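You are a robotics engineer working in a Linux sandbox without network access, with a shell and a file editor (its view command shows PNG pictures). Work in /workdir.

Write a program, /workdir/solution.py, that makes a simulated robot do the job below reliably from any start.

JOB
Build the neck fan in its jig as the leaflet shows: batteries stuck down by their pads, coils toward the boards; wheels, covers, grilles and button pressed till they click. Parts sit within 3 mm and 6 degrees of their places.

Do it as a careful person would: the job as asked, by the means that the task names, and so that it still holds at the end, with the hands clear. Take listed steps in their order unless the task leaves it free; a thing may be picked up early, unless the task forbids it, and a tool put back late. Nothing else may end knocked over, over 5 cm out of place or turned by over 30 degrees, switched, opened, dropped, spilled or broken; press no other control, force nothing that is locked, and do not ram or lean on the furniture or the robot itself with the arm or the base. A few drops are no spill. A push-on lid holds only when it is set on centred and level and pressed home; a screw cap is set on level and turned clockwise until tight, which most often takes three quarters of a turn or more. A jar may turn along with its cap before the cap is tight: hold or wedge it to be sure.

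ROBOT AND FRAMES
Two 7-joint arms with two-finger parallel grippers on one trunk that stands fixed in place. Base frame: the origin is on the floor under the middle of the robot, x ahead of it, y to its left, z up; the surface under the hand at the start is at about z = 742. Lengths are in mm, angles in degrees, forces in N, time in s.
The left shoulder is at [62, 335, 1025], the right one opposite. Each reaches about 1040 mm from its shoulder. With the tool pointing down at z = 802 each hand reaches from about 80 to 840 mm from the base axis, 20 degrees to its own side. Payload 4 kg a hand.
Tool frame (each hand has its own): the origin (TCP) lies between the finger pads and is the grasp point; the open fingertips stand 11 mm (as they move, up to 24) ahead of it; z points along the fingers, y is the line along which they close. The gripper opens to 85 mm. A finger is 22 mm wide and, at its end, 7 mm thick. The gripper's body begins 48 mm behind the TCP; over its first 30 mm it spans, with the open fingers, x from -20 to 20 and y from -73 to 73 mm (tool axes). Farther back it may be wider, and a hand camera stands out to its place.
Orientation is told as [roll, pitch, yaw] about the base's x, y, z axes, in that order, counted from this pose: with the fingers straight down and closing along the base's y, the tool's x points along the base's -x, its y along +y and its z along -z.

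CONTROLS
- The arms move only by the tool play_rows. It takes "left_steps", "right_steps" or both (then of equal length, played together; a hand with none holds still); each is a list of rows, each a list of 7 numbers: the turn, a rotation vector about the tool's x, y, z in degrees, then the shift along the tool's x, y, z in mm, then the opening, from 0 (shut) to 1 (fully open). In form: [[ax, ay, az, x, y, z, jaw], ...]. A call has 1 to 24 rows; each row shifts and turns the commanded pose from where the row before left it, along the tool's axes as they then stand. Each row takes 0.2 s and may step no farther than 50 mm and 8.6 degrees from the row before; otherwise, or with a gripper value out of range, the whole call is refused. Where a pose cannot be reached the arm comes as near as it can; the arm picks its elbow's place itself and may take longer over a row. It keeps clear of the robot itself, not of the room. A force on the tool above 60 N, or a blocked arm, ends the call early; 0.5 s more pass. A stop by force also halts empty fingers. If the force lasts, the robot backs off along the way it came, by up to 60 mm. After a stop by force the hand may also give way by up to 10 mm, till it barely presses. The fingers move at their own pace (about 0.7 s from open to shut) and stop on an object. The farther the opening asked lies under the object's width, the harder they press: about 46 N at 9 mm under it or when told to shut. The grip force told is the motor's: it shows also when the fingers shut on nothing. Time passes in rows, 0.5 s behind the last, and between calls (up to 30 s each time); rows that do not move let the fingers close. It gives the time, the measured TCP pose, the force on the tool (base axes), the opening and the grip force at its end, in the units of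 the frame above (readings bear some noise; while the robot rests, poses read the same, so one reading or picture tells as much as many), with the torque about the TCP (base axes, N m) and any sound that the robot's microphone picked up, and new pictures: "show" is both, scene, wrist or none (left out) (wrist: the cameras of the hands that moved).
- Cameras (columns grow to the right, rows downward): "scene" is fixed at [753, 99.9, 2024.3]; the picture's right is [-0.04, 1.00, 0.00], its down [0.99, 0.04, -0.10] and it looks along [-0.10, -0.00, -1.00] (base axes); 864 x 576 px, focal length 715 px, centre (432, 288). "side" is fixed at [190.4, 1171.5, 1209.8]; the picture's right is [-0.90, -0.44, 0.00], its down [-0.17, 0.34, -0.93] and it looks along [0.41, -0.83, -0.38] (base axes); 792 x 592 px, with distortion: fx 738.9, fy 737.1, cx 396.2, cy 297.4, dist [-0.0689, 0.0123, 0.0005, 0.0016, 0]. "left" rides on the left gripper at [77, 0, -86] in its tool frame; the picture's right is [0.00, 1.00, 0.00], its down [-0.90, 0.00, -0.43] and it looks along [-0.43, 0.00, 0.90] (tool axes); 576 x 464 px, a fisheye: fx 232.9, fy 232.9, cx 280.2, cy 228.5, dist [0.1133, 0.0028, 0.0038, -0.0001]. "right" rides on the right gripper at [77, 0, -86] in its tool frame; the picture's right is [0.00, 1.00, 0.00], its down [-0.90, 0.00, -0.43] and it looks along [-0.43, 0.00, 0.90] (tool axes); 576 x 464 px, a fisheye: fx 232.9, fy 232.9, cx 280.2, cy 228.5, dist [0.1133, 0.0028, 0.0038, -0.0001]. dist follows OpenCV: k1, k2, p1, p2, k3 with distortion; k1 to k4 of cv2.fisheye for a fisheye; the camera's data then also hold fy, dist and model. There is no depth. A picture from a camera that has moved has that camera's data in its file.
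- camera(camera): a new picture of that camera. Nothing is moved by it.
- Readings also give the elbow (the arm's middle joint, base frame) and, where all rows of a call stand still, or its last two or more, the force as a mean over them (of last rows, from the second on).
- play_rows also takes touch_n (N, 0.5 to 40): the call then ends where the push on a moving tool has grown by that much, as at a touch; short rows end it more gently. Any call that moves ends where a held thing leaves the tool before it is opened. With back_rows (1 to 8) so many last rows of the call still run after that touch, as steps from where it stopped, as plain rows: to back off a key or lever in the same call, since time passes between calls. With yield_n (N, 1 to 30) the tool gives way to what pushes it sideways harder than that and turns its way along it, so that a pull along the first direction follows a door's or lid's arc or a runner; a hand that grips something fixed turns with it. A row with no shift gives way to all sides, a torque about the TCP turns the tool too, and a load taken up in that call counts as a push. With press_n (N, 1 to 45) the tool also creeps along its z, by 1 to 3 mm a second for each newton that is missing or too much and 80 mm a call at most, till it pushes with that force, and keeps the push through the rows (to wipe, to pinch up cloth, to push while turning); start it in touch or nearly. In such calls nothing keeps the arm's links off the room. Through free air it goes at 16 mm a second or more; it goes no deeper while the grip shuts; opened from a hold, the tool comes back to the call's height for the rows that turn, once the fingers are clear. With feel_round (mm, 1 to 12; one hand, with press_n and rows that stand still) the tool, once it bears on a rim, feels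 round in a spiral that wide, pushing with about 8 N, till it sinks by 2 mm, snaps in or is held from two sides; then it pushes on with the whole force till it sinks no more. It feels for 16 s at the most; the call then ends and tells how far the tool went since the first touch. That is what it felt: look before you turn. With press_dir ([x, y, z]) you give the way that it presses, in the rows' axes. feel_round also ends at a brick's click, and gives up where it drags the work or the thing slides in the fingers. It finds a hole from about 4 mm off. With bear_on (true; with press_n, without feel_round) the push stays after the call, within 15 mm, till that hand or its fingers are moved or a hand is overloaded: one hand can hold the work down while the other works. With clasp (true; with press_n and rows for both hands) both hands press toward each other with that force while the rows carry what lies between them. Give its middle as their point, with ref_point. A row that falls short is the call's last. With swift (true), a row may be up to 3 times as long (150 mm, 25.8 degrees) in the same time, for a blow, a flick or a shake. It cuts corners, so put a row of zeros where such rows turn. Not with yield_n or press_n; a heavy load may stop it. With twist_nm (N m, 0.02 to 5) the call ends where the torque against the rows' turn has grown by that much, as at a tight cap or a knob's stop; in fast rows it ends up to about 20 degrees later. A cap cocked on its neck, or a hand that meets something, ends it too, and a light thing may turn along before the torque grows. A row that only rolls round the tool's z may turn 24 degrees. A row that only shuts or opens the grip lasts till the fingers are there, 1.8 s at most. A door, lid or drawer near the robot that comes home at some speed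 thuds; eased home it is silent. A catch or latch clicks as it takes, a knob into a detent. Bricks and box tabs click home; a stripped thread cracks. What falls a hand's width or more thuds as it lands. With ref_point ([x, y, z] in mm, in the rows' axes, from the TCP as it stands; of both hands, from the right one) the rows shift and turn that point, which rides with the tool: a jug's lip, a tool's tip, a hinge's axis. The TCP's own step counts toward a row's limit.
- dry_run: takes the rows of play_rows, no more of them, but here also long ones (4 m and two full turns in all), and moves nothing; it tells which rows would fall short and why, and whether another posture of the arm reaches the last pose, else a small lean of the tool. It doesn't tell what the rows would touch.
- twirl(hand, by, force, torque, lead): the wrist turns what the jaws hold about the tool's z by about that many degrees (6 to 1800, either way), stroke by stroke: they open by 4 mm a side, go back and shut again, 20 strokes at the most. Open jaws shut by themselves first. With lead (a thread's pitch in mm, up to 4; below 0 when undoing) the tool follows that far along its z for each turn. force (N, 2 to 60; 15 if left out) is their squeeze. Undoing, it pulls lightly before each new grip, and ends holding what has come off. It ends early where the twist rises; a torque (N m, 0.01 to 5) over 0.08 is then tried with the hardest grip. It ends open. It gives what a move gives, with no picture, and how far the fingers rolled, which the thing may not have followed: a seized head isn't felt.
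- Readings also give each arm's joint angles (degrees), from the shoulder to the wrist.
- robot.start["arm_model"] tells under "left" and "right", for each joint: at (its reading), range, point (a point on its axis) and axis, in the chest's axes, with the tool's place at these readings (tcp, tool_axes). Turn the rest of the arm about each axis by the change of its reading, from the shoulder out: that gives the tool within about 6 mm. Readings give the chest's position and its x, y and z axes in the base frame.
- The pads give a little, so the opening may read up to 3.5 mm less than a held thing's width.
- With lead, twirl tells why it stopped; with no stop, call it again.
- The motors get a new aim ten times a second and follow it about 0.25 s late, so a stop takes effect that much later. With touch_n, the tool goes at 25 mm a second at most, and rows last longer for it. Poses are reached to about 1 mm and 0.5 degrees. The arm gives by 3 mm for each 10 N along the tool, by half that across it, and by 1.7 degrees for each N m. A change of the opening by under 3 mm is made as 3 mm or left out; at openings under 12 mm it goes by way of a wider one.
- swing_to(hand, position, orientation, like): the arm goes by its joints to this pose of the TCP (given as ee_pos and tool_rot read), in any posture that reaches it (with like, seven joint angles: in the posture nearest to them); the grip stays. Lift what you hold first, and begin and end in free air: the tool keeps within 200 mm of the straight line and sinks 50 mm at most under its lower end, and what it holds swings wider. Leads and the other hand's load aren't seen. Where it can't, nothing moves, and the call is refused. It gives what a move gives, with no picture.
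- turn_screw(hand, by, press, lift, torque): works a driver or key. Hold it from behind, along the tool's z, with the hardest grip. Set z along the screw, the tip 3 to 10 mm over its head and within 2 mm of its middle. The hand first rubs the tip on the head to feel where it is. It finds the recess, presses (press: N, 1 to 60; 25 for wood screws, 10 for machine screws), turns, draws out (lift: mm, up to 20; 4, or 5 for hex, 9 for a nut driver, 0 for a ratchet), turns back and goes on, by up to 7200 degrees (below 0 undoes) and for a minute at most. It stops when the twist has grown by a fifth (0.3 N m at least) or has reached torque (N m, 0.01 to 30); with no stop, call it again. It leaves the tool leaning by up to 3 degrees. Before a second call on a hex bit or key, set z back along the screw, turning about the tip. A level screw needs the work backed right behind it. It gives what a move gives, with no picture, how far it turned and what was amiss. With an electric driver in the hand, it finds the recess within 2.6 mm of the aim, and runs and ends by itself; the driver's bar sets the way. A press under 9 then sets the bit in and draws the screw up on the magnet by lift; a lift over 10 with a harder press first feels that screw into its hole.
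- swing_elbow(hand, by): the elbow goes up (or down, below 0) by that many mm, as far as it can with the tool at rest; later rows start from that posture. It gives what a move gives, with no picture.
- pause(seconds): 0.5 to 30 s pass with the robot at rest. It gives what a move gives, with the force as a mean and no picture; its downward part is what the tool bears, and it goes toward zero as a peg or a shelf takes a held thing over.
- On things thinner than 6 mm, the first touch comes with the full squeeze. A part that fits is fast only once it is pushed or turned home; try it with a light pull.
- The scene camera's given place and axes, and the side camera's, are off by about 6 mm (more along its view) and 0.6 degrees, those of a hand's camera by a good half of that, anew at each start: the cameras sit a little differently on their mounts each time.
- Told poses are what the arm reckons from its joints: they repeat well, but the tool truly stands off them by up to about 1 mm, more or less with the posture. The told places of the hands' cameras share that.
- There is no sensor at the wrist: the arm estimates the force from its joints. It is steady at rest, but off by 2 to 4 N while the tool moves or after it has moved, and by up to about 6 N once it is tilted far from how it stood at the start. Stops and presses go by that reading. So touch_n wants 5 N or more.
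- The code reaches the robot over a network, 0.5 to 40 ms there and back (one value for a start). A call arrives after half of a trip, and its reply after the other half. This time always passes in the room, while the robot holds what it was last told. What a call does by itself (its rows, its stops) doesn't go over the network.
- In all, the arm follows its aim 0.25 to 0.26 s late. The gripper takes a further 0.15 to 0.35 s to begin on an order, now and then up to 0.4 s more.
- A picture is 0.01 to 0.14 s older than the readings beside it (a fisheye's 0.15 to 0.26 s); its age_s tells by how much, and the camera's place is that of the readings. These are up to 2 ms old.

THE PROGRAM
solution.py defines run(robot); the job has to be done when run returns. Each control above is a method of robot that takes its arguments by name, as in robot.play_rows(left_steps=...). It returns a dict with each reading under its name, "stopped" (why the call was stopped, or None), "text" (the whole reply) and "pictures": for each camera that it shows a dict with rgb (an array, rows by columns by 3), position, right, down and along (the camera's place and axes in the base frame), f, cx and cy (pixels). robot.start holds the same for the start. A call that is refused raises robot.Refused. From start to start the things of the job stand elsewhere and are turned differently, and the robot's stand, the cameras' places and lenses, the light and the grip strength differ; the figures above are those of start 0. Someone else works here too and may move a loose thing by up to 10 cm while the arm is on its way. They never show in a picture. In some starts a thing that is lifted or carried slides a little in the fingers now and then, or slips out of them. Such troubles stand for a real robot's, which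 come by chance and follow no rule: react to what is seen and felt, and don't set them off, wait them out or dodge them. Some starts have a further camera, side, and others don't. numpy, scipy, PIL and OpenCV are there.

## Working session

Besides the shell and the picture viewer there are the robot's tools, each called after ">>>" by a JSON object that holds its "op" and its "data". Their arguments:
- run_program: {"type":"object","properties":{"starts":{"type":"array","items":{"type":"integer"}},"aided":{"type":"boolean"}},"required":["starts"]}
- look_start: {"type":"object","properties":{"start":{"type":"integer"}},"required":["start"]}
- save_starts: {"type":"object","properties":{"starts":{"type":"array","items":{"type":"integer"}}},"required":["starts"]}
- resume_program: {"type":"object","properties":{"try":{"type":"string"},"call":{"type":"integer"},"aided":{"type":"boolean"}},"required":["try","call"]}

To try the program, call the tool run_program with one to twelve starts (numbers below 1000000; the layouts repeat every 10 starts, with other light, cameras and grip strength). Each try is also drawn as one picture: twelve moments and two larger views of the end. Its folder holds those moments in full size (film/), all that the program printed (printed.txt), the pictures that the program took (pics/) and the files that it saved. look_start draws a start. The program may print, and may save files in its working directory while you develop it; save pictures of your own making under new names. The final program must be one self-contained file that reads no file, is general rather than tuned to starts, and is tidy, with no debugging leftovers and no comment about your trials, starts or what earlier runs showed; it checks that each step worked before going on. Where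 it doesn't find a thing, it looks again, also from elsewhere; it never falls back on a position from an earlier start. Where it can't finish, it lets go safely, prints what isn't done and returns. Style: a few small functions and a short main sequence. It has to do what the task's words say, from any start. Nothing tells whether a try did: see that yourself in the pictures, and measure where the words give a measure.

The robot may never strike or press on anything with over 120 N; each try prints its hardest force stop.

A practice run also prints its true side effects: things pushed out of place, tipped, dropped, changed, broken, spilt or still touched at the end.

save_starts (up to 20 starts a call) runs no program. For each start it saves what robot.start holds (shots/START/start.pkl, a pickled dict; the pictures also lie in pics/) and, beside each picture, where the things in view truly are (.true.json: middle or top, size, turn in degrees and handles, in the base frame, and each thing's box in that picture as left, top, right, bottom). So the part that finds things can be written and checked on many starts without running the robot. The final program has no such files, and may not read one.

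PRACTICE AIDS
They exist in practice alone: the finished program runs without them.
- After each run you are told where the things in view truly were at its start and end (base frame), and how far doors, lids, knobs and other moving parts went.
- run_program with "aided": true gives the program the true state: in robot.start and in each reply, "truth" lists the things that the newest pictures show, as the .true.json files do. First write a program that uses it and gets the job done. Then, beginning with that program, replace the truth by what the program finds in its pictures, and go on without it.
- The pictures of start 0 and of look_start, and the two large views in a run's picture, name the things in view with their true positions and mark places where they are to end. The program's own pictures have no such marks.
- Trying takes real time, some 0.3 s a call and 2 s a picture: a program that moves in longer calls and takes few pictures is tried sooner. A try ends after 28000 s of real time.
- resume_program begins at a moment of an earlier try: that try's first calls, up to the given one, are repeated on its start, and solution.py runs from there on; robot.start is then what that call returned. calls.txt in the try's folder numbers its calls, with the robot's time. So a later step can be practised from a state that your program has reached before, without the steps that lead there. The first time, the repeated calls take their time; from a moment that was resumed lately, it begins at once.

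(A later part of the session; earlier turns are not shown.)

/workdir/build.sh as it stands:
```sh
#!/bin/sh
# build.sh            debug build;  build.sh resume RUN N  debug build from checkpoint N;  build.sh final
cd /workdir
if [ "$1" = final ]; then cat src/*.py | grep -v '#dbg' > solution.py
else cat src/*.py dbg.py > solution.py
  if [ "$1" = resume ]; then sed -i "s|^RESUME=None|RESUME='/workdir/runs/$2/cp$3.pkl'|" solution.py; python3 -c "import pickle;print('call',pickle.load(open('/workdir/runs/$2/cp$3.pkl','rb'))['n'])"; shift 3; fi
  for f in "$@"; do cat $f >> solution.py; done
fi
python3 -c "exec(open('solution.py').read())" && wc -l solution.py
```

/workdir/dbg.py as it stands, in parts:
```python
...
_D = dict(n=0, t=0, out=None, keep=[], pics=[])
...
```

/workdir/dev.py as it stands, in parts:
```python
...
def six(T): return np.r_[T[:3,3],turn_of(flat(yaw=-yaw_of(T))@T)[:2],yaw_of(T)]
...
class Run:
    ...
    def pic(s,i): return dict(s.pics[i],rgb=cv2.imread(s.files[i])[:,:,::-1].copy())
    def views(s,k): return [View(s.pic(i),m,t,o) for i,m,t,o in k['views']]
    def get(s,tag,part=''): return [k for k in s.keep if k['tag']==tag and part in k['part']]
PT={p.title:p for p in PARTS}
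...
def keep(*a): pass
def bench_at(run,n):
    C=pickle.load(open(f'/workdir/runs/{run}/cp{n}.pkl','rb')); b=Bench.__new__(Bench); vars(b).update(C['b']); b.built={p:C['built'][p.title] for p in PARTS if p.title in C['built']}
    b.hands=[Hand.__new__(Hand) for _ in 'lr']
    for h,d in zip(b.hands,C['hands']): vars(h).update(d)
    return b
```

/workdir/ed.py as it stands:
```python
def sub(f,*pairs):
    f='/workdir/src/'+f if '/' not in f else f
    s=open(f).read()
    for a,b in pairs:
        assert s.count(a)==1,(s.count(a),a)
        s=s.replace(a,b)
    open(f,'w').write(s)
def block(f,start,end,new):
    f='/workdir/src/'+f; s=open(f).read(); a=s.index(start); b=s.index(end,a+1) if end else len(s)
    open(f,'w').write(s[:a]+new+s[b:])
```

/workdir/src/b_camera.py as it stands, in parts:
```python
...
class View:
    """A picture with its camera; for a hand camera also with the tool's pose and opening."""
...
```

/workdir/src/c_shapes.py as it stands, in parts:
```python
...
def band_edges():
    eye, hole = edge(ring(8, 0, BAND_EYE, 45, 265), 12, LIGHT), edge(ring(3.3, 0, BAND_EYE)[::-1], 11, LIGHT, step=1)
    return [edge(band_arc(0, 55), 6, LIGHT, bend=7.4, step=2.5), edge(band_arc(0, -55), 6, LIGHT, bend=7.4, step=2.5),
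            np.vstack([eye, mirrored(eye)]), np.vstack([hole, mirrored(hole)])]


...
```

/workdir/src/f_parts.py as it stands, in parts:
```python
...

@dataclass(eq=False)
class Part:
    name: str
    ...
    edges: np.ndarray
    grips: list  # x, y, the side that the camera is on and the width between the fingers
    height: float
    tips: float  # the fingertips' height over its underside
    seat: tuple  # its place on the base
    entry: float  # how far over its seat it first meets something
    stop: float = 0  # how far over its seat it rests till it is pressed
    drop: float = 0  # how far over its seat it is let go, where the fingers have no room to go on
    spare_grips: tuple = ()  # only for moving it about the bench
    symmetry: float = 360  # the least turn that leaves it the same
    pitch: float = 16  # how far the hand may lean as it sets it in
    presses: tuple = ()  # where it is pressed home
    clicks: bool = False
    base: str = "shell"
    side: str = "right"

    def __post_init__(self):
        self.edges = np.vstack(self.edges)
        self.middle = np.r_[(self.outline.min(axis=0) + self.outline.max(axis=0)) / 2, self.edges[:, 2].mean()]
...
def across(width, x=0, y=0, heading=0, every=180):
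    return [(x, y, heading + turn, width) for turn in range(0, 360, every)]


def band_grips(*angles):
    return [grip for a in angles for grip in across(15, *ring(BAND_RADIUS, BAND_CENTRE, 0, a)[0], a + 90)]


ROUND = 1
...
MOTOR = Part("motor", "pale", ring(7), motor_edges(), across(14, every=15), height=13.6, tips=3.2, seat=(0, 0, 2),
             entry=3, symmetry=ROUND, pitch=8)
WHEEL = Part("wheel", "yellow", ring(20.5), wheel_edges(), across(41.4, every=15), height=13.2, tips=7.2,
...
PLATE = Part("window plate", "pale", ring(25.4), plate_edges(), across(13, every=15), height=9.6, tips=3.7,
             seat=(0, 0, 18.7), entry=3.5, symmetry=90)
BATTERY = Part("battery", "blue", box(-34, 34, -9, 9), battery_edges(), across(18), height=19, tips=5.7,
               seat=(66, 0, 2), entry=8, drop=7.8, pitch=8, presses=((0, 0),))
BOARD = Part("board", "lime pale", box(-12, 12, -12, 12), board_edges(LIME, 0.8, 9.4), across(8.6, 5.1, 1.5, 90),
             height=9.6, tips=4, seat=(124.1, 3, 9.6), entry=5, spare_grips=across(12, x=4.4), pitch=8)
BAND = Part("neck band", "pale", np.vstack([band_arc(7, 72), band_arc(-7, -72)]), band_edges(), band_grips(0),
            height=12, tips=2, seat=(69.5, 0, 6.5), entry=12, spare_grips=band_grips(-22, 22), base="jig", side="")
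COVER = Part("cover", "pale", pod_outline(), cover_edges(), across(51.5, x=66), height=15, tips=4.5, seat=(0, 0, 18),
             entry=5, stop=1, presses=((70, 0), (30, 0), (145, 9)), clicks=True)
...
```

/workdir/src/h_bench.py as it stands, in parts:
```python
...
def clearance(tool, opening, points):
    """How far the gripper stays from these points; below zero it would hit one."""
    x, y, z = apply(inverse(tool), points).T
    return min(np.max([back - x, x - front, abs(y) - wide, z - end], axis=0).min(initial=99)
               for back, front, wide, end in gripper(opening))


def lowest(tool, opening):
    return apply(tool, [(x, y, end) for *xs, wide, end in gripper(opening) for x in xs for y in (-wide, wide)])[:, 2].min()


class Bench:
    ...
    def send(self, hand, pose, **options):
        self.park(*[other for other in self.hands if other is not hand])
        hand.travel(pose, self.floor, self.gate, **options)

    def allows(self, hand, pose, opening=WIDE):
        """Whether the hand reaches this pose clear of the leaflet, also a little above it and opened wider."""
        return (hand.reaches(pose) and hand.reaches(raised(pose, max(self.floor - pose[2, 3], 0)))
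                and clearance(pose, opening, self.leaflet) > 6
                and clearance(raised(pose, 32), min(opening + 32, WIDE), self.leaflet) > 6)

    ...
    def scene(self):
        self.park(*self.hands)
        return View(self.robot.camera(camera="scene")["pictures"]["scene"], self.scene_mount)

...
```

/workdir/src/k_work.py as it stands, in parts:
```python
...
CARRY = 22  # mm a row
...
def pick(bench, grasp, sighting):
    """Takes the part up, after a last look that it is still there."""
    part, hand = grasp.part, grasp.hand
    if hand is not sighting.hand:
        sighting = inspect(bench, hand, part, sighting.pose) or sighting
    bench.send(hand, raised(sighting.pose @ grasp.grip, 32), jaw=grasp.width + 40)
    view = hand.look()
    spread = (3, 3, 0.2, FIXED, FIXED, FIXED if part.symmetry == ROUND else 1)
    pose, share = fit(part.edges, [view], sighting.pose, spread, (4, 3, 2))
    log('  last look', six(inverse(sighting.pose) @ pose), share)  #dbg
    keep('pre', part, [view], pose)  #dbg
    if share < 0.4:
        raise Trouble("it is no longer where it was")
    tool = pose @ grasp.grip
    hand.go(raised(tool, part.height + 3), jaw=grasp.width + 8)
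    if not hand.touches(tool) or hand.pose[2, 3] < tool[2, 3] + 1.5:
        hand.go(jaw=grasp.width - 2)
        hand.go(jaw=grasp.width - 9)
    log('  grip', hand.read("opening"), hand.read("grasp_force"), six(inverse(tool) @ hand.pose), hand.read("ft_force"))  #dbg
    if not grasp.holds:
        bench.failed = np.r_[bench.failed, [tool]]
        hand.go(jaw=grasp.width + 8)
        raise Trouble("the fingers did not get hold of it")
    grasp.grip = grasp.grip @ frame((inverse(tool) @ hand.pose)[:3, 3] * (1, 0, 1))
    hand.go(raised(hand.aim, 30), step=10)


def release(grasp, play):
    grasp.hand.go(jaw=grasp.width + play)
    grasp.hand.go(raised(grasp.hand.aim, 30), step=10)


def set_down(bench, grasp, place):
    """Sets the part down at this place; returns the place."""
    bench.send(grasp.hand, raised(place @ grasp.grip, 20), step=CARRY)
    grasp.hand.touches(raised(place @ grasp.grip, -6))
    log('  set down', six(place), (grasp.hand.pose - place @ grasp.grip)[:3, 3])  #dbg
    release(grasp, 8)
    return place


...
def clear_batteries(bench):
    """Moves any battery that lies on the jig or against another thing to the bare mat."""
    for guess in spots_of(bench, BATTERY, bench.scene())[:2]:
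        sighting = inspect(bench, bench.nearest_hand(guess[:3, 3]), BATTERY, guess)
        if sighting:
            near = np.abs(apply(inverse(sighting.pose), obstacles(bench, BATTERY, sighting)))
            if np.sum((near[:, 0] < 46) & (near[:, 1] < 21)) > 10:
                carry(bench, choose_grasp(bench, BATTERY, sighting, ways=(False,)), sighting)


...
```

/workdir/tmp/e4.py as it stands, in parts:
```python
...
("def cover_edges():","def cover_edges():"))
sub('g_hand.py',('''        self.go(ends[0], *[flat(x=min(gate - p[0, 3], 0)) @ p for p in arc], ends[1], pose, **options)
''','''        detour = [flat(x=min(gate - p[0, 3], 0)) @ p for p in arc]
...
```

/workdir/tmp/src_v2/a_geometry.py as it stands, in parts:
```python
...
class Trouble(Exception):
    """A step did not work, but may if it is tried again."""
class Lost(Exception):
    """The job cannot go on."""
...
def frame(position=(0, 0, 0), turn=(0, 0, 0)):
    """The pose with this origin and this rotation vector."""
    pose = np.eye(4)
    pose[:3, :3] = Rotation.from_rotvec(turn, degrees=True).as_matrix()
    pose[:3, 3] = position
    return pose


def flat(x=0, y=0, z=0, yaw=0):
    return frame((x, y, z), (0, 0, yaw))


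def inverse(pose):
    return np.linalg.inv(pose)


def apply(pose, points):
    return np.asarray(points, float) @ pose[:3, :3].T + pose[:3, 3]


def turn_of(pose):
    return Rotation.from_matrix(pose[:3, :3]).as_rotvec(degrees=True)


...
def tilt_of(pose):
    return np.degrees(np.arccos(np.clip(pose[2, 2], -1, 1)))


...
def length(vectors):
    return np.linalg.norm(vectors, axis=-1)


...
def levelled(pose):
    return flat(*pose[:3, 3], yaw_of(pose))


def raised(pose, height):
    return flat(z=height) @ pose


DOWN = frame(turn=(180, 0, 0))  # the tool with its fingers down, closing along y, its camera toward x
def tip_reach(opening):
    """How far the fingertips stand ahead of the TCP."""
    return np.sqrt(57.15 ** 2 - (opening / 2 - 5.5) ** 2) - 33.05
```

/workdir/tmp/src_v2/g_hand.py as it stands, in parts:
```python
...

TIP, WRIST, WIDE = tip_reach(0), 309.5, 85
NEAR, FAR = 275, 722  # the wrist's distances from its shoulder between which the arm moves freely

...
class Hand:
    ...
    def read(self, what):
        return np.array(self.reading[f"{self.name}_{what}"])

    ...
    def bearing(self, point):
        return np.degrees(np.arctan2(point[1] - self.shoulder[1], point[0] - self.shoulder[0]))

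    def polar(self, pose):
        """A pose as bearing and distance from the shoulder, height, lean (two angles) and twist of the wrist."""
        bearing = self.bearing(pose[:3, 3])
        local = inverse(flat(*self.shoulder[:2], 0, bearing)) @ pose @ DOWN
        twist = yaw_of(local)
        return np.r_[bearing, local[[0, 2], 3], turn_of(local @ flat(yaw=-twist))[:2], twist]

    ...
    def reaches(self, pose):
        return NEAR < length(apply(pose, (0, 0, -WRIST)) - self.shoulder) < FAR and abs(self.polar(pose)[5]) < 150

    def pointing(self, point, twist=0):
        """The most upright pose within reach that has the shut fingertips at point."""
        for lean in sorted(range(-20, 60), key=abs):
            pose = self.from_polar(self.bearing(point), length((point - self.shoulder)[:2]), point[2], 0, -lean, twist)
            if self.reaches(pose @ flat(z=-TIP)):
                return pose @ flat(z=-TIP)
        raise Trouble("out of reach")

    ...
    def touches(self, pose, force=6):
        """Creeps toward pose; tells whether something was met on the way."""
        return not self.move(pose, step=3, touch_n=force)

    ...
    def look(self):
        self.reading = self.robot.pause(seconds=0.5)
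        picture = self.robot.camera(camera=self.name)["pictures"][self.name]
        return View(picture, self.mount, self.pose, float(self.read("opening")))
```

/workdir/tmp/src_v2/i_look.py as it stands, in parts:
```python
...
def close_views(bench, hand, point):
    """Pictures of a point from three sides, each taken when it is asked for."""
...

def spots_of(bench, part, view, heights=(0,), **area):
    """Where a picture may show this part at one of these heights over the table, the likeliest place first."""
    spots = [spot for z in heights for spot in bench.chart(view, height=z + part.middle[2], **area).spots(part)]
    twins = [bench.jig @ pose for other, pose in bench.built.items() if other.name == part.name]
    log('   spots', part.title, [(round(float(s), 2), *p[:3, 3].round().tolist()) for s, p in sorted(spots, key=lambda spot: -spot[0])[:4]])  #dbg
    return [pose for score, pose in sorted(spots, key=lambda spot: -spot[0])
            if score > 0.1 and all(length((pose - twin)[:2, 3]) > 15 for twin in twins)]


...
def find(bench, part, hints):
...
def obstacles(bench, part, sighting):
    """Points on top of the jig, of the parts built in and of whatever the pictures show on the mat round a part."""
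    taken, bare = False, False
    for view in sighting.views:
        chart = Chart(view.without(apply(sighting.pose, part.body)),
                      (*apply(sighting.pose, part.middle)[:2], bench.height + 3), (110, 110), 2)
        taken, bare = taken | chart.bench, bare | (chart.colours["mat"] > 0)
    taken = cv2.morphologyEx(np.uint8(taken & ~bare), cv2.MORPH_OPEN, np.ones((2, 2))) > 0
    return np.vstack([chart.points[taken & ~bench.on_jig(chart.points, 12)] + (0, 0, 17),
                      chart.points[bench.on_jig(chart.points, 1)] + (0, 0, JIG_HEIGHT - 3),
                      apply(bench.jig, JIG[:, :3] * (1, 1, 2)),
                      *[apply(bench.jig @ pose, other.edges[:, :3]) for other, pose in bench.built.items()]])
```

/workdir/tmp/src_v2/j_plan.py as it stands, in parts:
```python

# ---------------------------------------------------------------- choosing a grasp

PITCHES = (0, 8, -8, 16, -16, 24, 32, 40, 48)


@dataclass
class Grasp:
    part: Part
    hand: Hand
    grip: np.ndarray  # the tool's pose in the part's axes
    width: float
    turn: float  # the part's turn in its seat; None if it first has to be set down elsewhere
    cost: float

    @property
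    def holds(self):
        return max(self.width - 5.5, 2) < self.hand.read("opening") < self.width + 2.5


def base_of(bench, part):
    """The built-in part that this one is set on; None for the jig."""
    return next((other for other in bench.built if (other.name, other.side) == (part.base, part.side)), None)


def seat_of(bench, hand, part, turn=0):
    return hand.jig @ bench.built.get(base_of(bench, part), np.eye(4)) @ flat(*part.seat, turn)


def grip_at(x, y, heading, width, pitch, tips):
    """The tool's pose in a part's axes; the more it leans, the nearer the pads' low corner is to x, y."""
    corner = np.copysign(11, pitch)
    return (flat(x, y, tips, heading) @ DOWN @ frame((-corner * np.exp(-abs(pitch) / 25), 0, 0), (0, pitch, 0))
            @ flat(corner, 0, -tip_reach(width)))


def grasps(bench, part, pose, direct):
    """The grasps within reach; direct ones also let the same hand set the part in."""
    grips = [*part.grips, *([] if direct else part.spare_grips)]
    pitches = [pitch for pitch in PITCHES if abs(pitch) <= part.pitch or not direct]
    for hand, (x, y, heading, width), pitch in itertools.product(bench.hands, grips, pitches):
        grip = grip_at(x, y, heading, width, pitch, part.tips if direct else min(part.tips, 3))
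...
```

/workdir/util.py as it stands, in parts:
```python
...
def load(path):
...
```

View /workdir/tmp/tum18.png

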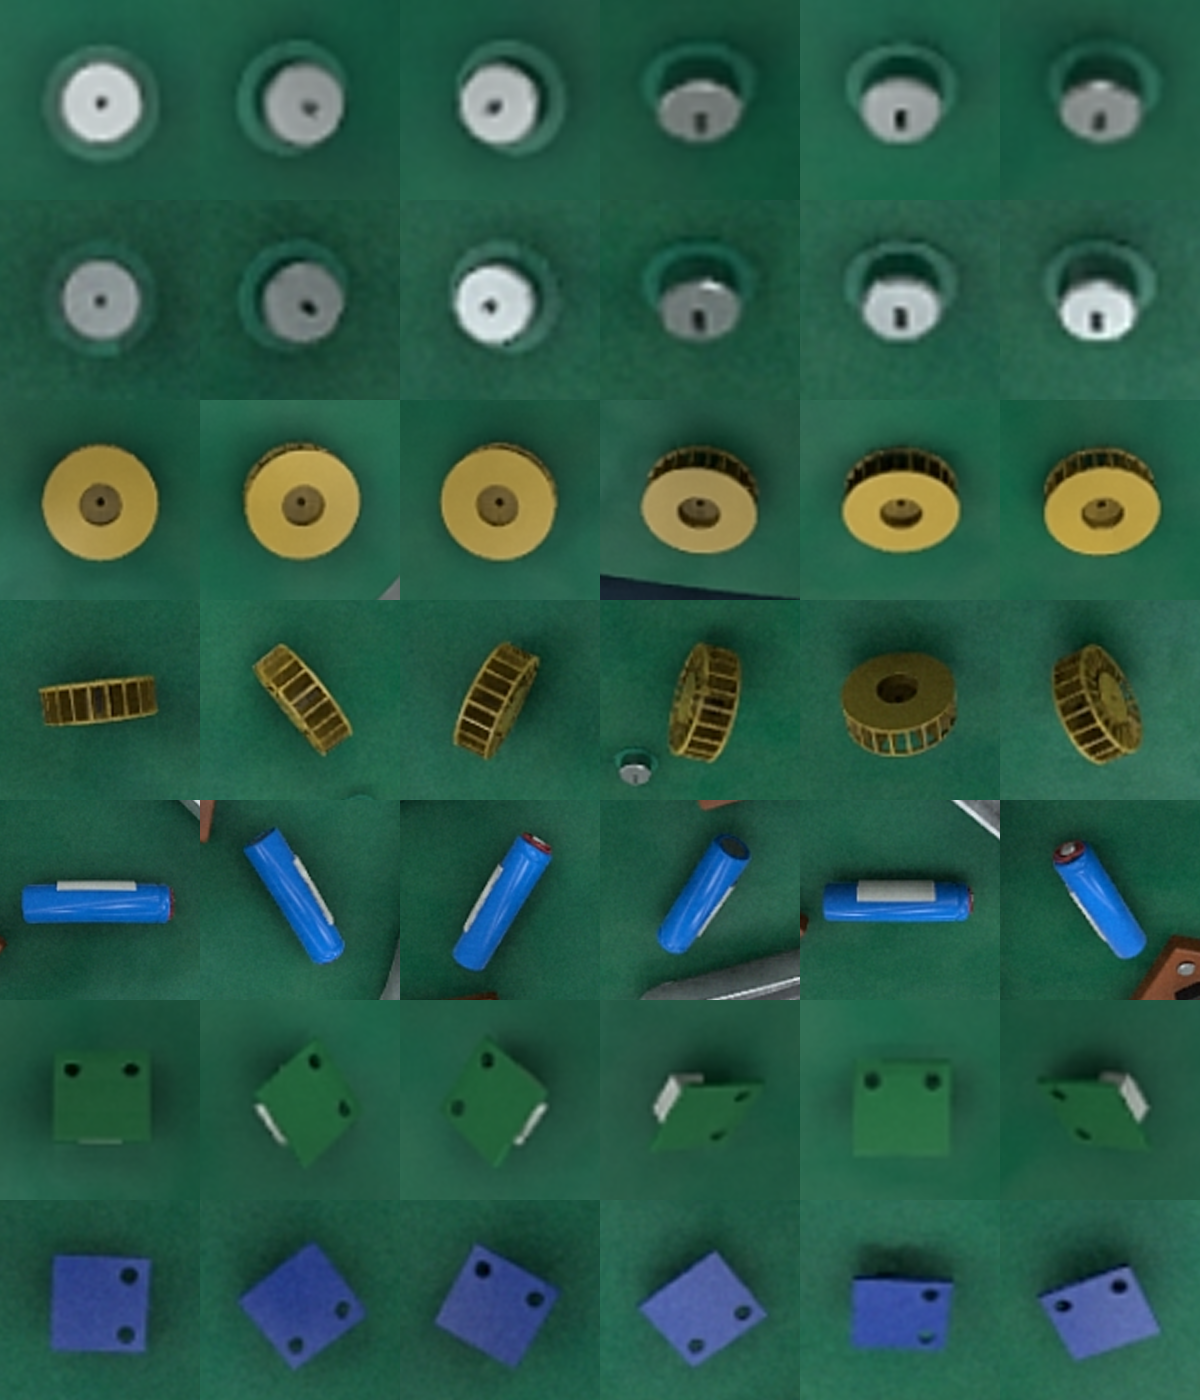

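View /workdir/tmp/tum16.png

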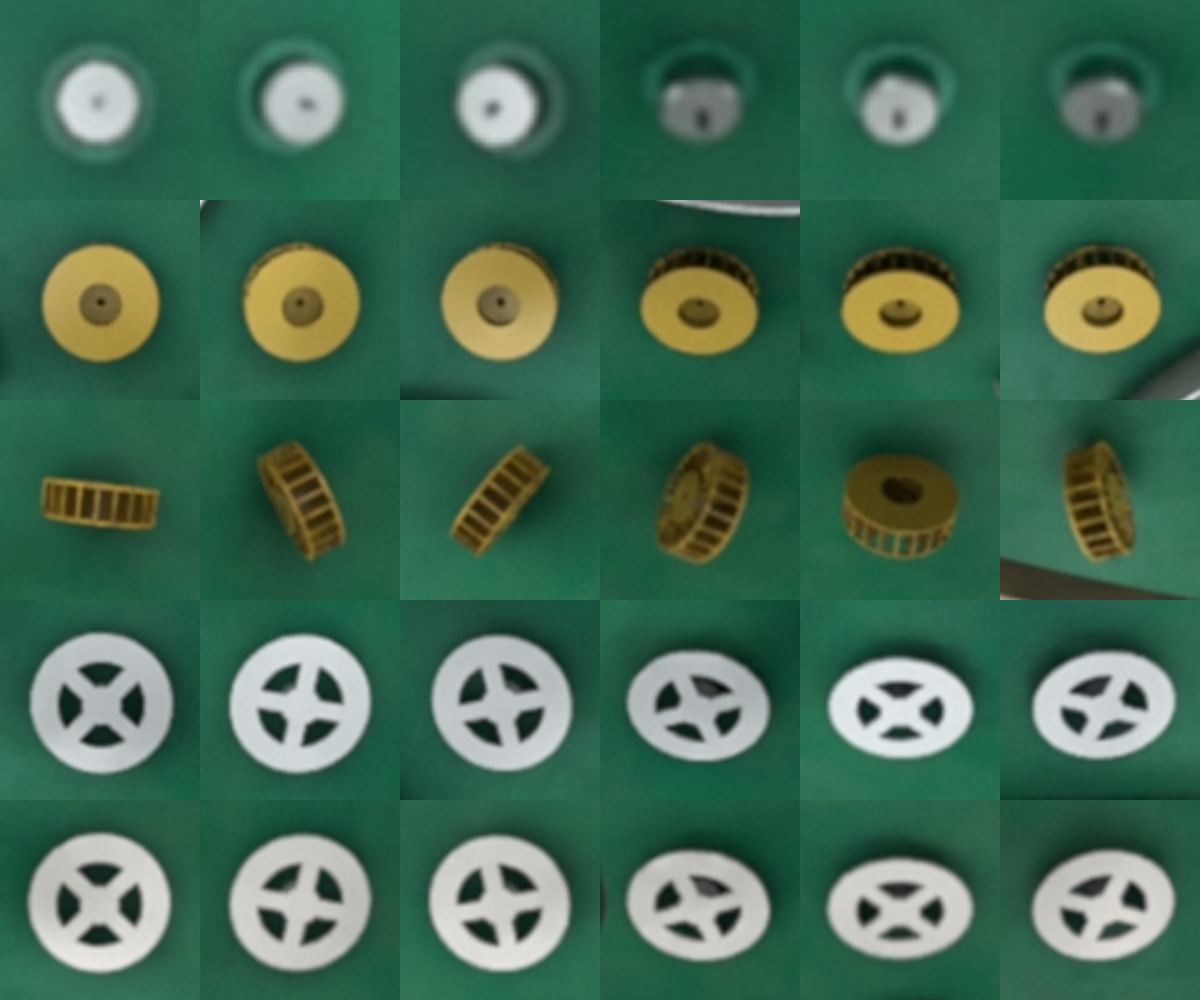

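```bash
cd /workdir && grep -h "no longer" runs/*/out.txt | head; python3 - <<'EOF'
from dev import *
b=bench_at('021_start13',12)
rel=apply(inverse(b.jig),b.leaflet)
for X,Y,yaw in ((670,133,6),(668,108,6),(666,-18,-3),(651,-68,3),(636,12,2),(630,47,-3),(680,0,0),(700,0,0)):
    J=flat(X,Y,745,yaw); b.jig=J; b.leaflet=apply(J,rel)
    for h in b.hands: h.jig=J
    out={}
    for a in (0,10,15,22,30,40):
        out[a]=[]
        for h in b.hands:
          need=99
          for pitch in (0,8,-8,16,-16,24,-24,32,-32,40,48):
            if any(b.allows(h,seat_of(b,h,BAND)@grip_at(*g,pitch,2),23) for g in band_grips(a,-a)): need=pitch; break
          out[a].append(need)
    print(X,Y,out)
EOF
sed -n '/PART neck band/,/PART right cover/p' runs/021_start5/out.txt | tail -8; for r in 017 018 019 020; do sed -n '/PART neck band/,/PART right cover/p' runs/${r}_start10/out.txt | cut -c1-150; done | tail -24
```

```text
[86 180s]   TROUBLE it is no longer where it was
[424 732s]   TROUBLE it is no longer where it was
670 133 {0: [24, 99], 10: [16, 99], 15: [8, 48], 22: [8, 40], 30: [8, 32], 40: [8, 24]}
668 108 {0: [24, 99], 10: [16, 99], 15: [8, 40], 22: [8, 32], 30: [8, 32], 40: [8, 24]}
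666 -18 {0: [99, 32], 10: [32, 24], 15: [32, 24], 22: [24, 16], 30: [16, 16], 40: [16, 8]}
651 -68 {0: [40, 32], 10: [24, 16], 15: [24, 16], 22: [24, 8], 30: [16, 8], 40: [16, 8]}
636 12 {0: [24, 32], 10: [16, 24], 15: [16, 16], 22: [8, 16], 30: [8, 8], 40: [8, 8]}
630 47 {0: [16, 24], 10: [8, 16], 15: [8, 16], 22: [8, 16], 30: [8, 8], 40: [0, 8]}
680 0 {0: [99, 99], 10: [32, 32], 15: [32, 32], 22: [24, 24], 30: [16, 16], 40: [16, 16]}
700 0 {0: [99, 99], 10: [40, 40], 15: [32, 32], 22: [32, 32], 30: [24, 24], 40: [16, 16]}
[888 1501s]   lower [-1.39  0.8 ] True [-1.77  1.13  1.48] [-0.1  0.8 -0.1]
[890 1504s]   lower [-1.39 -0.8 ] True [-1.07 -0.87  1.28] [1.3 0.5 0.3]
[892 1507s]   lower [-0.  -1.6] True [ 0.03 -1.47  1.68] [-0.3 -0.6  0.5]
[894 1510s]   lower [ 1.39 -0.8 ] True [ 1.33 -0.47  1.78] [-0.9 -0.6  0.9]
[896 1513s]   lower [-1.39 -0.8 ] True [-0.87 -0.97  1.68] [-0.1  0.7  1.2]
[907 1530s]   seen neck band left [666.12 161.24  18.93   0.    -0.     0.77] 0.85
[907 1530s]   CHECK neck band [-1.15 -1.22  1.73  0.   -0.    0.35] rise 1.73 [68.85 -1.22  7.23  0.   -0.    0.35]
[907 1530s] PART right cover
```

```bash
cd /workdir && python3 - <<'EOF'
from dev import *
S=pickle.load(open('shots/3/start.pkl','rb'))
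m=S['arm_model']['left']; print(m if not isinstance(m,dict) else {k:(v if k!='joints' else [(j['range'],j['point']) for j in v]) for k,v in m.items()})
seen={}
for f in glob.glob('shots/*/pics/*.true.json'):
    T=json.load(open(f)); T=T if isinstance(T,list) else T.get('things',T)
    for t in T: seen.setdefault(t['name'],t.get('size'))
print(seen)
EOF
grep -B4 -A6 "no longer" runs/021_start*/out.txt | cut -c1-170 | head -30; grep -h -A1 turning runs/022_start1[68]/out.txt | cut -c1-150
```

```text
{'at': [-10.42, 29.78, -43.27, 84.07, 20.75, 74.23, 145.34], 'range': [[-175.0, 175.0], [-126.0, 126.0], [-175.0, 175.0], [2.0, 145.0], [-175.0, 175.0], [-117.0, 117.0], [-175.0, 175.0]], 'point': [[60.0, 330.0, -128.4], [59.0, 335.3, 0.0], [160.6, 360.5, 182.6], [260.5, 374.1, 367.4], [422.7, 254.7, 313.2], [506.5, 196.6, 284.6], [506.7, 196.3, 117.2]], 'axis': [[0.0, 0.0, -1.0], [-0.1808, 0.9835, 0.0], [0.4885, 0.0898, 0.8679], [0.4534, 0.8237, -0.3404], [0.792, -0.5476, -0.27], [0.5689, 0.8224, 0.0007], [0.0019, -0.0004, -1.0]], 'slides': [False, False, False, False, False, False, False], 'tcp': [507.0, 196.3, -24.9], 'tool_axes': [[-1.0, 0.0001, -0.0019], [0.0001, 1.0, -0.0004], [0.0019, -0.0004, -1.0]]}
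{'left bare shell': [68.0, 196.0, 22.0], 'blower motor': [20.0, 20.0, 14.0], 'window plate': [51.0, 51.0, 10.0], 'padded battery': [71.0, 18.0, 19.0], 'charging board': [24.0, 24.0, 10.0], 'right bare shell': [68.0, 196.0, 22.0], 'control board': [24.0, 24.0, 10.0], 'neck band': [139.0, 54.0, 12.0], 'blower wheel': [41.0, 39.0, 13.0], 'left shell cover': [68.0, 196.0, 15.0], 'blue intake grille': [42.0, 42.0, 9.0], 'right shell cover': [68.0, 196.0, 18.0]}
[74 151s] turning -40 50 True gap 10.86
[77 161s] False [ 0.37  0.05 -0.57] [ 59.3  54.5 -11.7 124.   -6.1 -48.   12.8]
--
[134 264s] turning -40 78 True gap 15.71
[136 272s] False [ 0.32  0.21 -0.45] [  72.5   89.3   29.3  137.   -18.4 -109.8  -42.6]
--
[181 345s] turning -40 78 True gap 15.46
[183 353s] False [ 0.07  0.36 -0.05] [ -36.9   77.9   11.5  128.3   -5.2 -102.5  -14. ]
--
[226 428s] turning -40 78 True gap 12.38
[228 436s] False [ 0.28 -0.25 -0.25] [  28.6   77.2    5.7  128.3   -2.1 -103.    -6.7]
--
[273 510s] turning -40 78 True gap 12.97
[275 517s] True [-0.29 -0.33 12.05] [ -11.6   79.4   25.7  130.5   -9.8 -100.   -30.6]
--
[320 600s] turning -20 98 True gap 49.44
[321 606s]   STOP stopped in row 23 (right hand): the arm was blocked (forearm on something outside); the commanded pose is now the measured one
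--
[343 656s] turning -40 20 True gap 1.0
[345 661s] False [-0.16  0.49 -0.28] [  7.5  46.1  -9.3 103.8  31.3  12.3 -28.7]
--
[439 844s] turning -10 108 True gap 61.04
[440 850s]   STOP stopped in row 18 (left hand): the arm was blocked (hand on something outside); the commanded pose is now the measured one
--
[467 904s] turning -40 50 True gap 10.64
[469 912s] False [ 0.11  0.01 -0.7 ] [ 38.4  64.5  45.  134.3  20.4 -64.5 -45.8]
--
[526 1026s] turning -40 78 True gap 18.19
[529 1035s] False [ 0.07 -0.85  0.05] [-46.6  82.5 -24.2 127.   11.8 -99.6  30.1]
--
[71 141s] turning -40 50 True gap 10.18
[73 147s] False [-0.24  0.18  0.09] [ 18.8  54.1   6.2 129.3   3.3 -53.5  -6.4]
--
[117 219s] turning -40 90 True gap 45.12
[119 226s] True [ 0.25 -0.38  4.63] [  -6.4   89.5   24.   124.8  -22.8 -112.6  -34.8]
--
[164 302s] turning -40 78 True gap 15.77
[166 310s] False [-0.43 -0.87  0.21] [  10.1   84.2   25.1  132.9  -12.9 -106.2  -32.9]
--
[210 381s] turning -40 78 True gap 15.61
[212 388s] False [ 0.13 -0.05  0.21] [ -16.1   80.6   22.   128.4  -10.2 -100.9  -26.7]
--
[297 552s] turning -20 40 True gap 1.47
[299 557s] False [-0.27 -0.55 -0.41] [ 52.2  50.3  17.2 120.1  18.1 -30.7 -25.1]
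--
[344 639s] turning -40 78 True gap 20.57
[347 647s] False [ 0.15 -0.66 -0.19] [  13.9   82.5   12.6  134.6   -7.1 -112.8  -17. ]
--
[390 724s] turning -30 88 True gap 37.56
[392 731s] True [-0.05  0.05  3.03] [  12.5   94.2   33.9  127.7  -29.5 -105.9  -49.6]
```

```bash
cd /workdir && cp -r src tmp/src_v3 && python3 - <<'EOF'
from ed import *
sub('g_hand.py',
('''TIP, WRIST, WIDE = tip_reach(0), 309.5, 85
''','''TIP, WIDE = tip_reach(0), 85
UPPER_ARM, FOREARM, WRIST = 420.8, 314.3, 309.5
'''),
('''        return NEAR < length(apply(pose, (0, 0, -WRIST)) - self.shoulder) < FAR and abs(self.polar(pose)[5]) < 150
''','''        """Whether the arm takes this pose with its elbow up and its wrist bent downward."""
        x, y, z = apply(pose, (0, 0, -WRIST)) - self.shoulder
        span = length((x, y, z))
        if not NEAR < span < FAR:
            return False
        dip = np.arccos((FOREARM ** 2 + span ** 2 - UPPER_ARM ** 2) / (2 * FOREARM * span)) + np.arccos(z / span)
        wrist = Rotation.from_euler("ZY", (np.arctan2(y, x), dip)).inv() * Rotation.from_matrix(pose[:3, :3])
        swivel, bend, twist = wrist.as_euler("ZYZ", degrees=True)
        return abs(swivel) < 90 and 6 < bend < 114 and abs(twist) > 20 and abs(self.polar(pose)[5]) < 150

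    def strain(self, pose):
        _, distance, _, _, _, twist = self.polar(pose)
        return (twist / 80) ** 2 + ((distance - 520) / 150) ** 2
'''))
sub('f_parts.py',
('''    spare_grips: tuple = ()  # only for moving it about the bench
''','''    spare_grips: tuple = ()  # only for moving it about the bench
    rim_grips: tuple = ()  # for turning it over, if its grips won't do
'''),
('entry=3, symmetry=ROUND, pitch=8)','entry=3, rim_grips=across(19, every=15), symmetry=ROUND, pitch=8)'),
('entry=3.5, symmetry=90)','entry=3.5, rim_grips=across(50.8, every=15), symmetry=90)'),
('entry=8, drop=7.8, pitch=8,','entry=8, drop=7.8, rim_grips=across(71, 1.5, 0, 90), pitch=8,'),
('spare_grips=across(12, x=4.4), pitch=8)','spare_grips=across(12, x=4.4),\n             rim_grips=across(24, every=90), pitch=8)'),
('''band_edges(), band_grips(0),
            height=12, tips=2, seat=(69.5, 0, 6.5), entry=12, spare_grips=band_grips(-22, 22), base="jig", side="")''',
'''band_edges(),
            band_grips(0, -12, 12, -24, 24), height=12, tips=2, seat=(69.5, 0, 6.5), entry=12, pitch=32, base="jig",
            side="")'''))
open('/workdir/src/j_plan.py','w').write('''
# ---------------------------------------------------------------- choosing a grasp

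PITCHES = sorted(range(-40, 49, 8), key=abs)  # the hand's leans about the line of closing; its camera is low at -40
MOST_PITCH = 72  # the lean up to which it can let a part go near the table


@dataclass
class Grasp:
    part: Part
    hand: Hand
    grip: np.ndarray  # the tool's pose in the part's axes
    width: float
    turn: float  # the part's turn in its seat; None if it first has to be set down elsewhere
    cost: float

    @property
    def holds(self):
        return max(self.width - 5.5, 2) < self.hand.read("opening") < self.width + 2.5

    @property
    def pitch(self):
        return np.degrees(np.arctan2(self.grip[2, 0], -self.grip[2, 2]))


def base_of(bench, part):
    """The built-in part that this one is set on; None for the jig."""
    return next((other for other in bench.built if (other.name, other.side) == (part.base, part.side)), None)


def seat_of(bench, hand, part, turn=0):
    return hand.jig @ bench.built.get(base_of(bench, part), np.eye(4)) @ flat(*part.seat, turn)


def grip_at(x, y, heading, width, pitch, tips):
    """The tool's pose in a part's axes; the more it leans, the nearer the pads' low corner is to x, y."""
    corner = np.copysign(11, pitch)
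    return (flat(x, y, tips, heading) @ DOWN @ frame((-corner * np.exp(-abs(pitch) / 25), 0, 0), (0, pitch, 0))
            @ flat(corner, 0, -tip_reach(width)))


def seating_grasps(bench, part):
    """The grasps with which a hand can set the part in; it leans more than the part likes only if it must."""
    found = []
    for pitch, hand, (x, y, heading, width) in itertools.product(PITCHES, bench.hands, part.grips):
        if found and abs(pitch) > max(part.pitch, abs(found[0].pitch)) + 1:
            break
        grip, turn = grip_at(x, y, heading, width, pitch, part.tips), -part.symmetry * round(heading / part.symmetry)
        tool = seat_of(bench, hand, part, turn) @ grip
        if bench.allows(hand, tool, width + 8):
            found.append(Grasp(part, hand, grip, width, turn, abs(y) + hand.strain(tool)))
    return found


def moving_grasps(bench, part):
    return [Grasp(part, hand, grip_at(*grip, pitch, min(part.tips, 3)), grip[3], None, 40 + abs(grip[1]))
            for pitch, hand, grip in itertools.product(PITCHES, bench.hands, [*part.grips, *part.spare_grips])]


def righting_grasps(bench, part, pose):
    """The grasps from above on a part that has tumbled into this pose."""
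    ground = max(apply(pose, part.body)[:, 2].min(), bench.height)
    for pitch, hand, (x, y, heading, width) in itertools.product(PITCHES, bench.hands, part.rim_grips or part.grips):
        axis = pose @ flat(x, y, part.height / 2, heading)
        axis = axis @ frame(turn=(0, np.degrees(np.arctan2(axis[2, 0], axis[2, 2])), 0))
        tool = axis @ grip_at(0, 0, 0, width, pitch, max(ground + 1.5 - axis[2, 3], -9))
        yield Grasp(part, hand, inverse(pose) @ tool, width, None, 0)


def choose_grasp(bench, part, sighting, to_seat=True):
    """The easiest grasp within reach that has room for the fingers and has not failed here before."""
    pose, around = sighting.pose, obstacles(bench, part, sighting)

    def cost(grasp):
        tool = pose @ grasp.grip
        failures = sum(length(off[:3, 3]) < 8 and length(turn_of(off)) < 35 for off in inverse(tool) @ bench.failed)
        room = min(clearance(tool, grasp.width + 8, around), lowest(tool, grasp.width + 8) - bench.height + 1)
        return (grasp.cost + max(grasp.pitch, -grasp.pitch, -2 * grasp.pitch - 24) + grasp.hand.strain(tool)
                + 100 * abs(tool[2, 1]) + 15 * max(1 - room, 0) + 10 * failures)

    if tilt_of(pose) > TUMBLED:
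        options = righting_grasps(bench, part, pose)
    else:
        options = moving_grasps(bench, part) + (seating_grasps(bench, part) if to_seat and tilt_of(pose) < 8 else [])
    options = [grasp for grasp in options if bench.allows(grasp.hand, pose @ grasp.grip, grasp.width + 8)]
    if not options:
        raise Lost(f"the {part.title} lies out of reach")
    g = min(options, key=cost); log('  grasp', g.hand.name, 'turn', g.turn, 'pitch', g.pitch, 'cost', g.cost, cost(g), g.hand.polar(sighting.pose @ g.grip))  #dbg
    return min(options, key=cost)


def free_place(bench, grasp):
    """The part's pose, as upright as this grasp gets it, on a bare place from which it can be taken to its seat."""
    part, hand, chart = grasp.part, grasp.hand, bench.chart(bench.scene(), height=0)
    room = chart.step * cv2.distanceTransform(np.uint8(chart.colours["mat"]), cv2.DIST_L2, 3)
    lean = DOWN @ frame(turn=(0, np.clip(grasp.pitch, min(PITCHES), MOST_PITCH), 0))
    held = lean @ inverse(grasp.grip)
    held = flat(*-apply(held, part.middle)[:2], -apply(held, part.body)[:, 2].min()) @ held
    sweep = np.outer(np.linspace(-150, 150, 21), (1, 0, 0)) * (not -25 < grasp.pitch < 49)
    footprint, onward = np.vstack([apply(held, part.body), sweep]), seating_grasps(bench, part)
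    points = chart.points[::8, ::8][room[::8, ::8] > 50]
    points = points[np.argsort(length(points[:, :2] - (500, bench.jig[1, 3] / 2)))]
    for margin, point, twist in itertools.product((45, 25), points, sorted(range(-120, 121, 30), key=abs)):
        pose = flat(*point, hand.bearing(point) + twist) @ held
        cells = (apply(pose, footprint) - chart.points[0, 0])[:, 1::-1].T / chart.step
        if (map_coordinates(room, cells, order=0).min() > margin and bench.allows(hand, pose @ grasp.grip)
                and all(any(bench.allows(g.hand, levelled(pose) @ flat(yaw=end) @ g.grip) for g in onward)
                        for end in ((0, 180) if part.name == "battery" else (0,)))):
            return pose
    raise Trouble(f"there is no room to set the {part.title} down")

''')
sub('i_look.py',('''@dataclass
class Sighting''','''TUMBLED = 33  # the tilt from which a part has to be turned upright


@dataclass
class Sighting'''),('bench.height + 3), (110, 110), 2)','bench.height + 3), (170, 170), 2)'))
sub('k_work.py',('ways=(False,)','to_seat=False'),
('''    bench.send(grasp.hand, raised(place @ grasp.grip, 20), step=CARRY)
    grasp.hand.touches(raised(place @ grasp.grip, -6))
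    log('  set down', six(place), (grasp.hand.pose - place @ grasp.grip)[:3, 3])  #dbg
    release(grasp, 8)
    return place
''','''    tool = place @ grasp.grip
    tool = raised(tool, max(-6, bench.height - lowest(tool, grasp.width)))
    bench.send(grasp.hand, raised(tool, 26), step=CARRY)
    grasp.hand.touches(tool)
    log('  set down', six(place), (grasp.hand.pose - place @ grasp.grip)[:3, 3], grasp.hand.read("joint angles"))  #dbg
    release(grasp, 8)
    return levelled(place)
'''),
('hand.pose[2, 3] < tool[2, 3] + 1.5:','hand.pose[2, 3] < tool[2, 3] + (6 if grasp.turn is None else 1.5):'))
EOF
python3 - <<'EOF'
import os; os.chdir('/workdir')
from dev import *
import time
log=print
for name in ('021_start13','021_start14'):
    b=bench_at(name,12); r=Run(name); k=r.get('seen','band')[0]
    sc=[i for i,p in enumerate(r.pics) if p['cam']=='scene'][-1]
    b.scene=lambda: View(r.pic(sc),b.scene_mount)
    s=Sighting(k['pose'],b.hands[0],r.views(k)); t=time.time()
    g=choose_grasp(b,BAND,s); print(g.hand.name,g.turn,g.pitch,g.cost,time.time()-t); P=free_place(b,g); print(six(P),time.time()-t)
    for tw in (0,100,-100): print(b.hands[0].reaches(b.hands[0].pointing(np.array([500,300,760]),tw)))
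    for p in ('right wheel','left window plate','right board','left battery'):
        k=r.get('seen',p)[0]; part=PT[p]
        s=Sighting(k['pose']@frame((0,0,part.height),(180,0,0)),b.hands[0],r.views(k)); t=time.time()
        g=choose_grasp(b,part,s); print(p,g.hand.name,g.turn,g.pitch,g.hand.polar(s.pose@g.grip),round(time.time()-t,1)); P=free_place(b,g); print(six(P),g.hand.polar(P@g.grip),round(time.time()-t,1))
EOF
```

```text
left None 0.0 40.0 0.0961904525756836
[418.95  -9.77 743.07   0.     0.   -74.52] 0.21735191345214844
True
True
True
right wheel right None 140.0000330276956 [  -0.15  748.17  768.52   20.09  -34.59 -149.85] 0.1
[373.42 -32.04 762.07  34.    58.89 -47.85] [  45.16  440.19  764.8   -60.37   39.23 -123.02] 0.2
left window plate left None 139.99991639344933 [ 12.19 479.3  767.5    3.85  39.81  -5.52] 0.3
[ 406.2  -140.21  766.62   65.68  -17.6   111.52] [-55.04 576.   767.59  63.31 -34.29  61.56] 0.5
right board right None 140.0002676342446 [   0.61  668.74  769.95   39.15   -8.19 -101.81] 0.1
[437.39 -72.09 754.19   0.   -68.   123.76] [ 36.76 457.7  756.16 -71.9    3.77 -93.  ] 0.1
left battery left None 139.99999739450294 [ -46.05  473.88  763.58   34.51  -20.22 -120.37] 0.1
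[ 427.7  -141.94  751.41  -68.     -0.    -81.04] [-52.4  598.12 754.3   63.19 -34.51  61.36] 0.2
left -360 31.999999999999993 17.31646772396943 0.07575440406799316
[444.57   3.07 742.87   0.     0.   -52.82] 0.16118240356445312
True
True
True
right wheel right None 139.99999578224265 [-19.62 493.71 768.58  -3.22  39.87   4.62] 0.2
[463.66 -21.54 761.87  17.6  -65.68 -66.23] [ 35.77 508.57 764.66  71.9    3.76  93.  ] 0.3
left window plate left None 139.99993398108487 [-13.86 458.01 767.16   1.29  39.98  -1.85] 0.4
[393.3  -10.74 766.42  34.   -58.89  14.15] [-43.63 477.   767.23 -71.95   2.78 -92.22] 0.5
right board right None 139.99998300204965 [ -7.49 607.56 769.79  35.76  17.93 -63.37] 0.1
[420.53  71.17 753.99  68.    -0.    47.55] [ 50.1  539.88 755.96 -71.93   3.2  -92.55] 0.1
left battery right None 171.99999998103382 [  0.44 640.72 761.34   1.63   7.83 -11.77] 0.0
[459.22  87.39 755.03 100.    -0.    75.14] [ 46.35 578.87 754.29 -63.1  -34.67 -61.21] 0.1
```

```bash
cd /workdir && python3 - <<'EOF'
from ed import *
sub('i_look.py',('''def spots_of(''','''def slant_views(bench, hand, point):
    for twist in (-120, 0, 120):
        pose = flat(*point[:2], bench.floor, hand.bearing(point) + twist) @ flat(80) @ DOWN
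        if bench.allows(hand, pose):
            bench.send(hand, pose, jaw=WIDE)
            yield hand.look()


def spots_of('''))
EOF
cat > tmp/x4.py <<'EOF'
def clear_batteries(b): pass
def build_in(bench,part):
    if part.name in('shell','cover','neck band') or part.title in ('left wheel','left window plate'): return
    try:
        s=find(bench,part,[])
        keep('upright',part,s.views+list(slant_views(bench,s.hand,s.pose[:3,3])),s.pose,bench.height)
        a={'right grille':90,'left battery':60}.get(part.title,180)
        if part.name=='button' and round(bench.jig[0,3])%2: a=90
        c=frame((0,0,part.height/2)); F=c@frame(turn=(a,0,0))@inverse(c)
        ob=part.body; part.body=apply(inverse(F),ob)
        gr=choose_grasp(bench,part,Sighting(s.pose@F,s.hand,s.views))
        place=free_place(bench,gr)@inverse(F); gr.grip=F@gr.grip; part.body=ob
        pick(bench,gr,s); q=set_down(bench,gr,place)[:3,3]; h=gr.hand
        V=list(close_views(bench,h,q))+list(slant_views(bench,h,q))
        keep('tumbled',part,V,place,bench.height)
        keep('scene',part,[bench.scene()],place,bench.height)
    except (Trouble,Lost) as e: log('  TROUBLE',e)
_sp=spots_of
def spots_of(bench,part,view,*a,**k):
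    return [p for p in _sp(bench,part,view,*a,**k) if all(length((p-t['pose'])[:2,3])>45 for t in _D['keep'] if t['tag']=='tumbled')]
PARTS=PARTS[-3:]+PARTS[:-3]
EOF
./build.sh tmp/x4.py
```

```text
1304 solution.py
```

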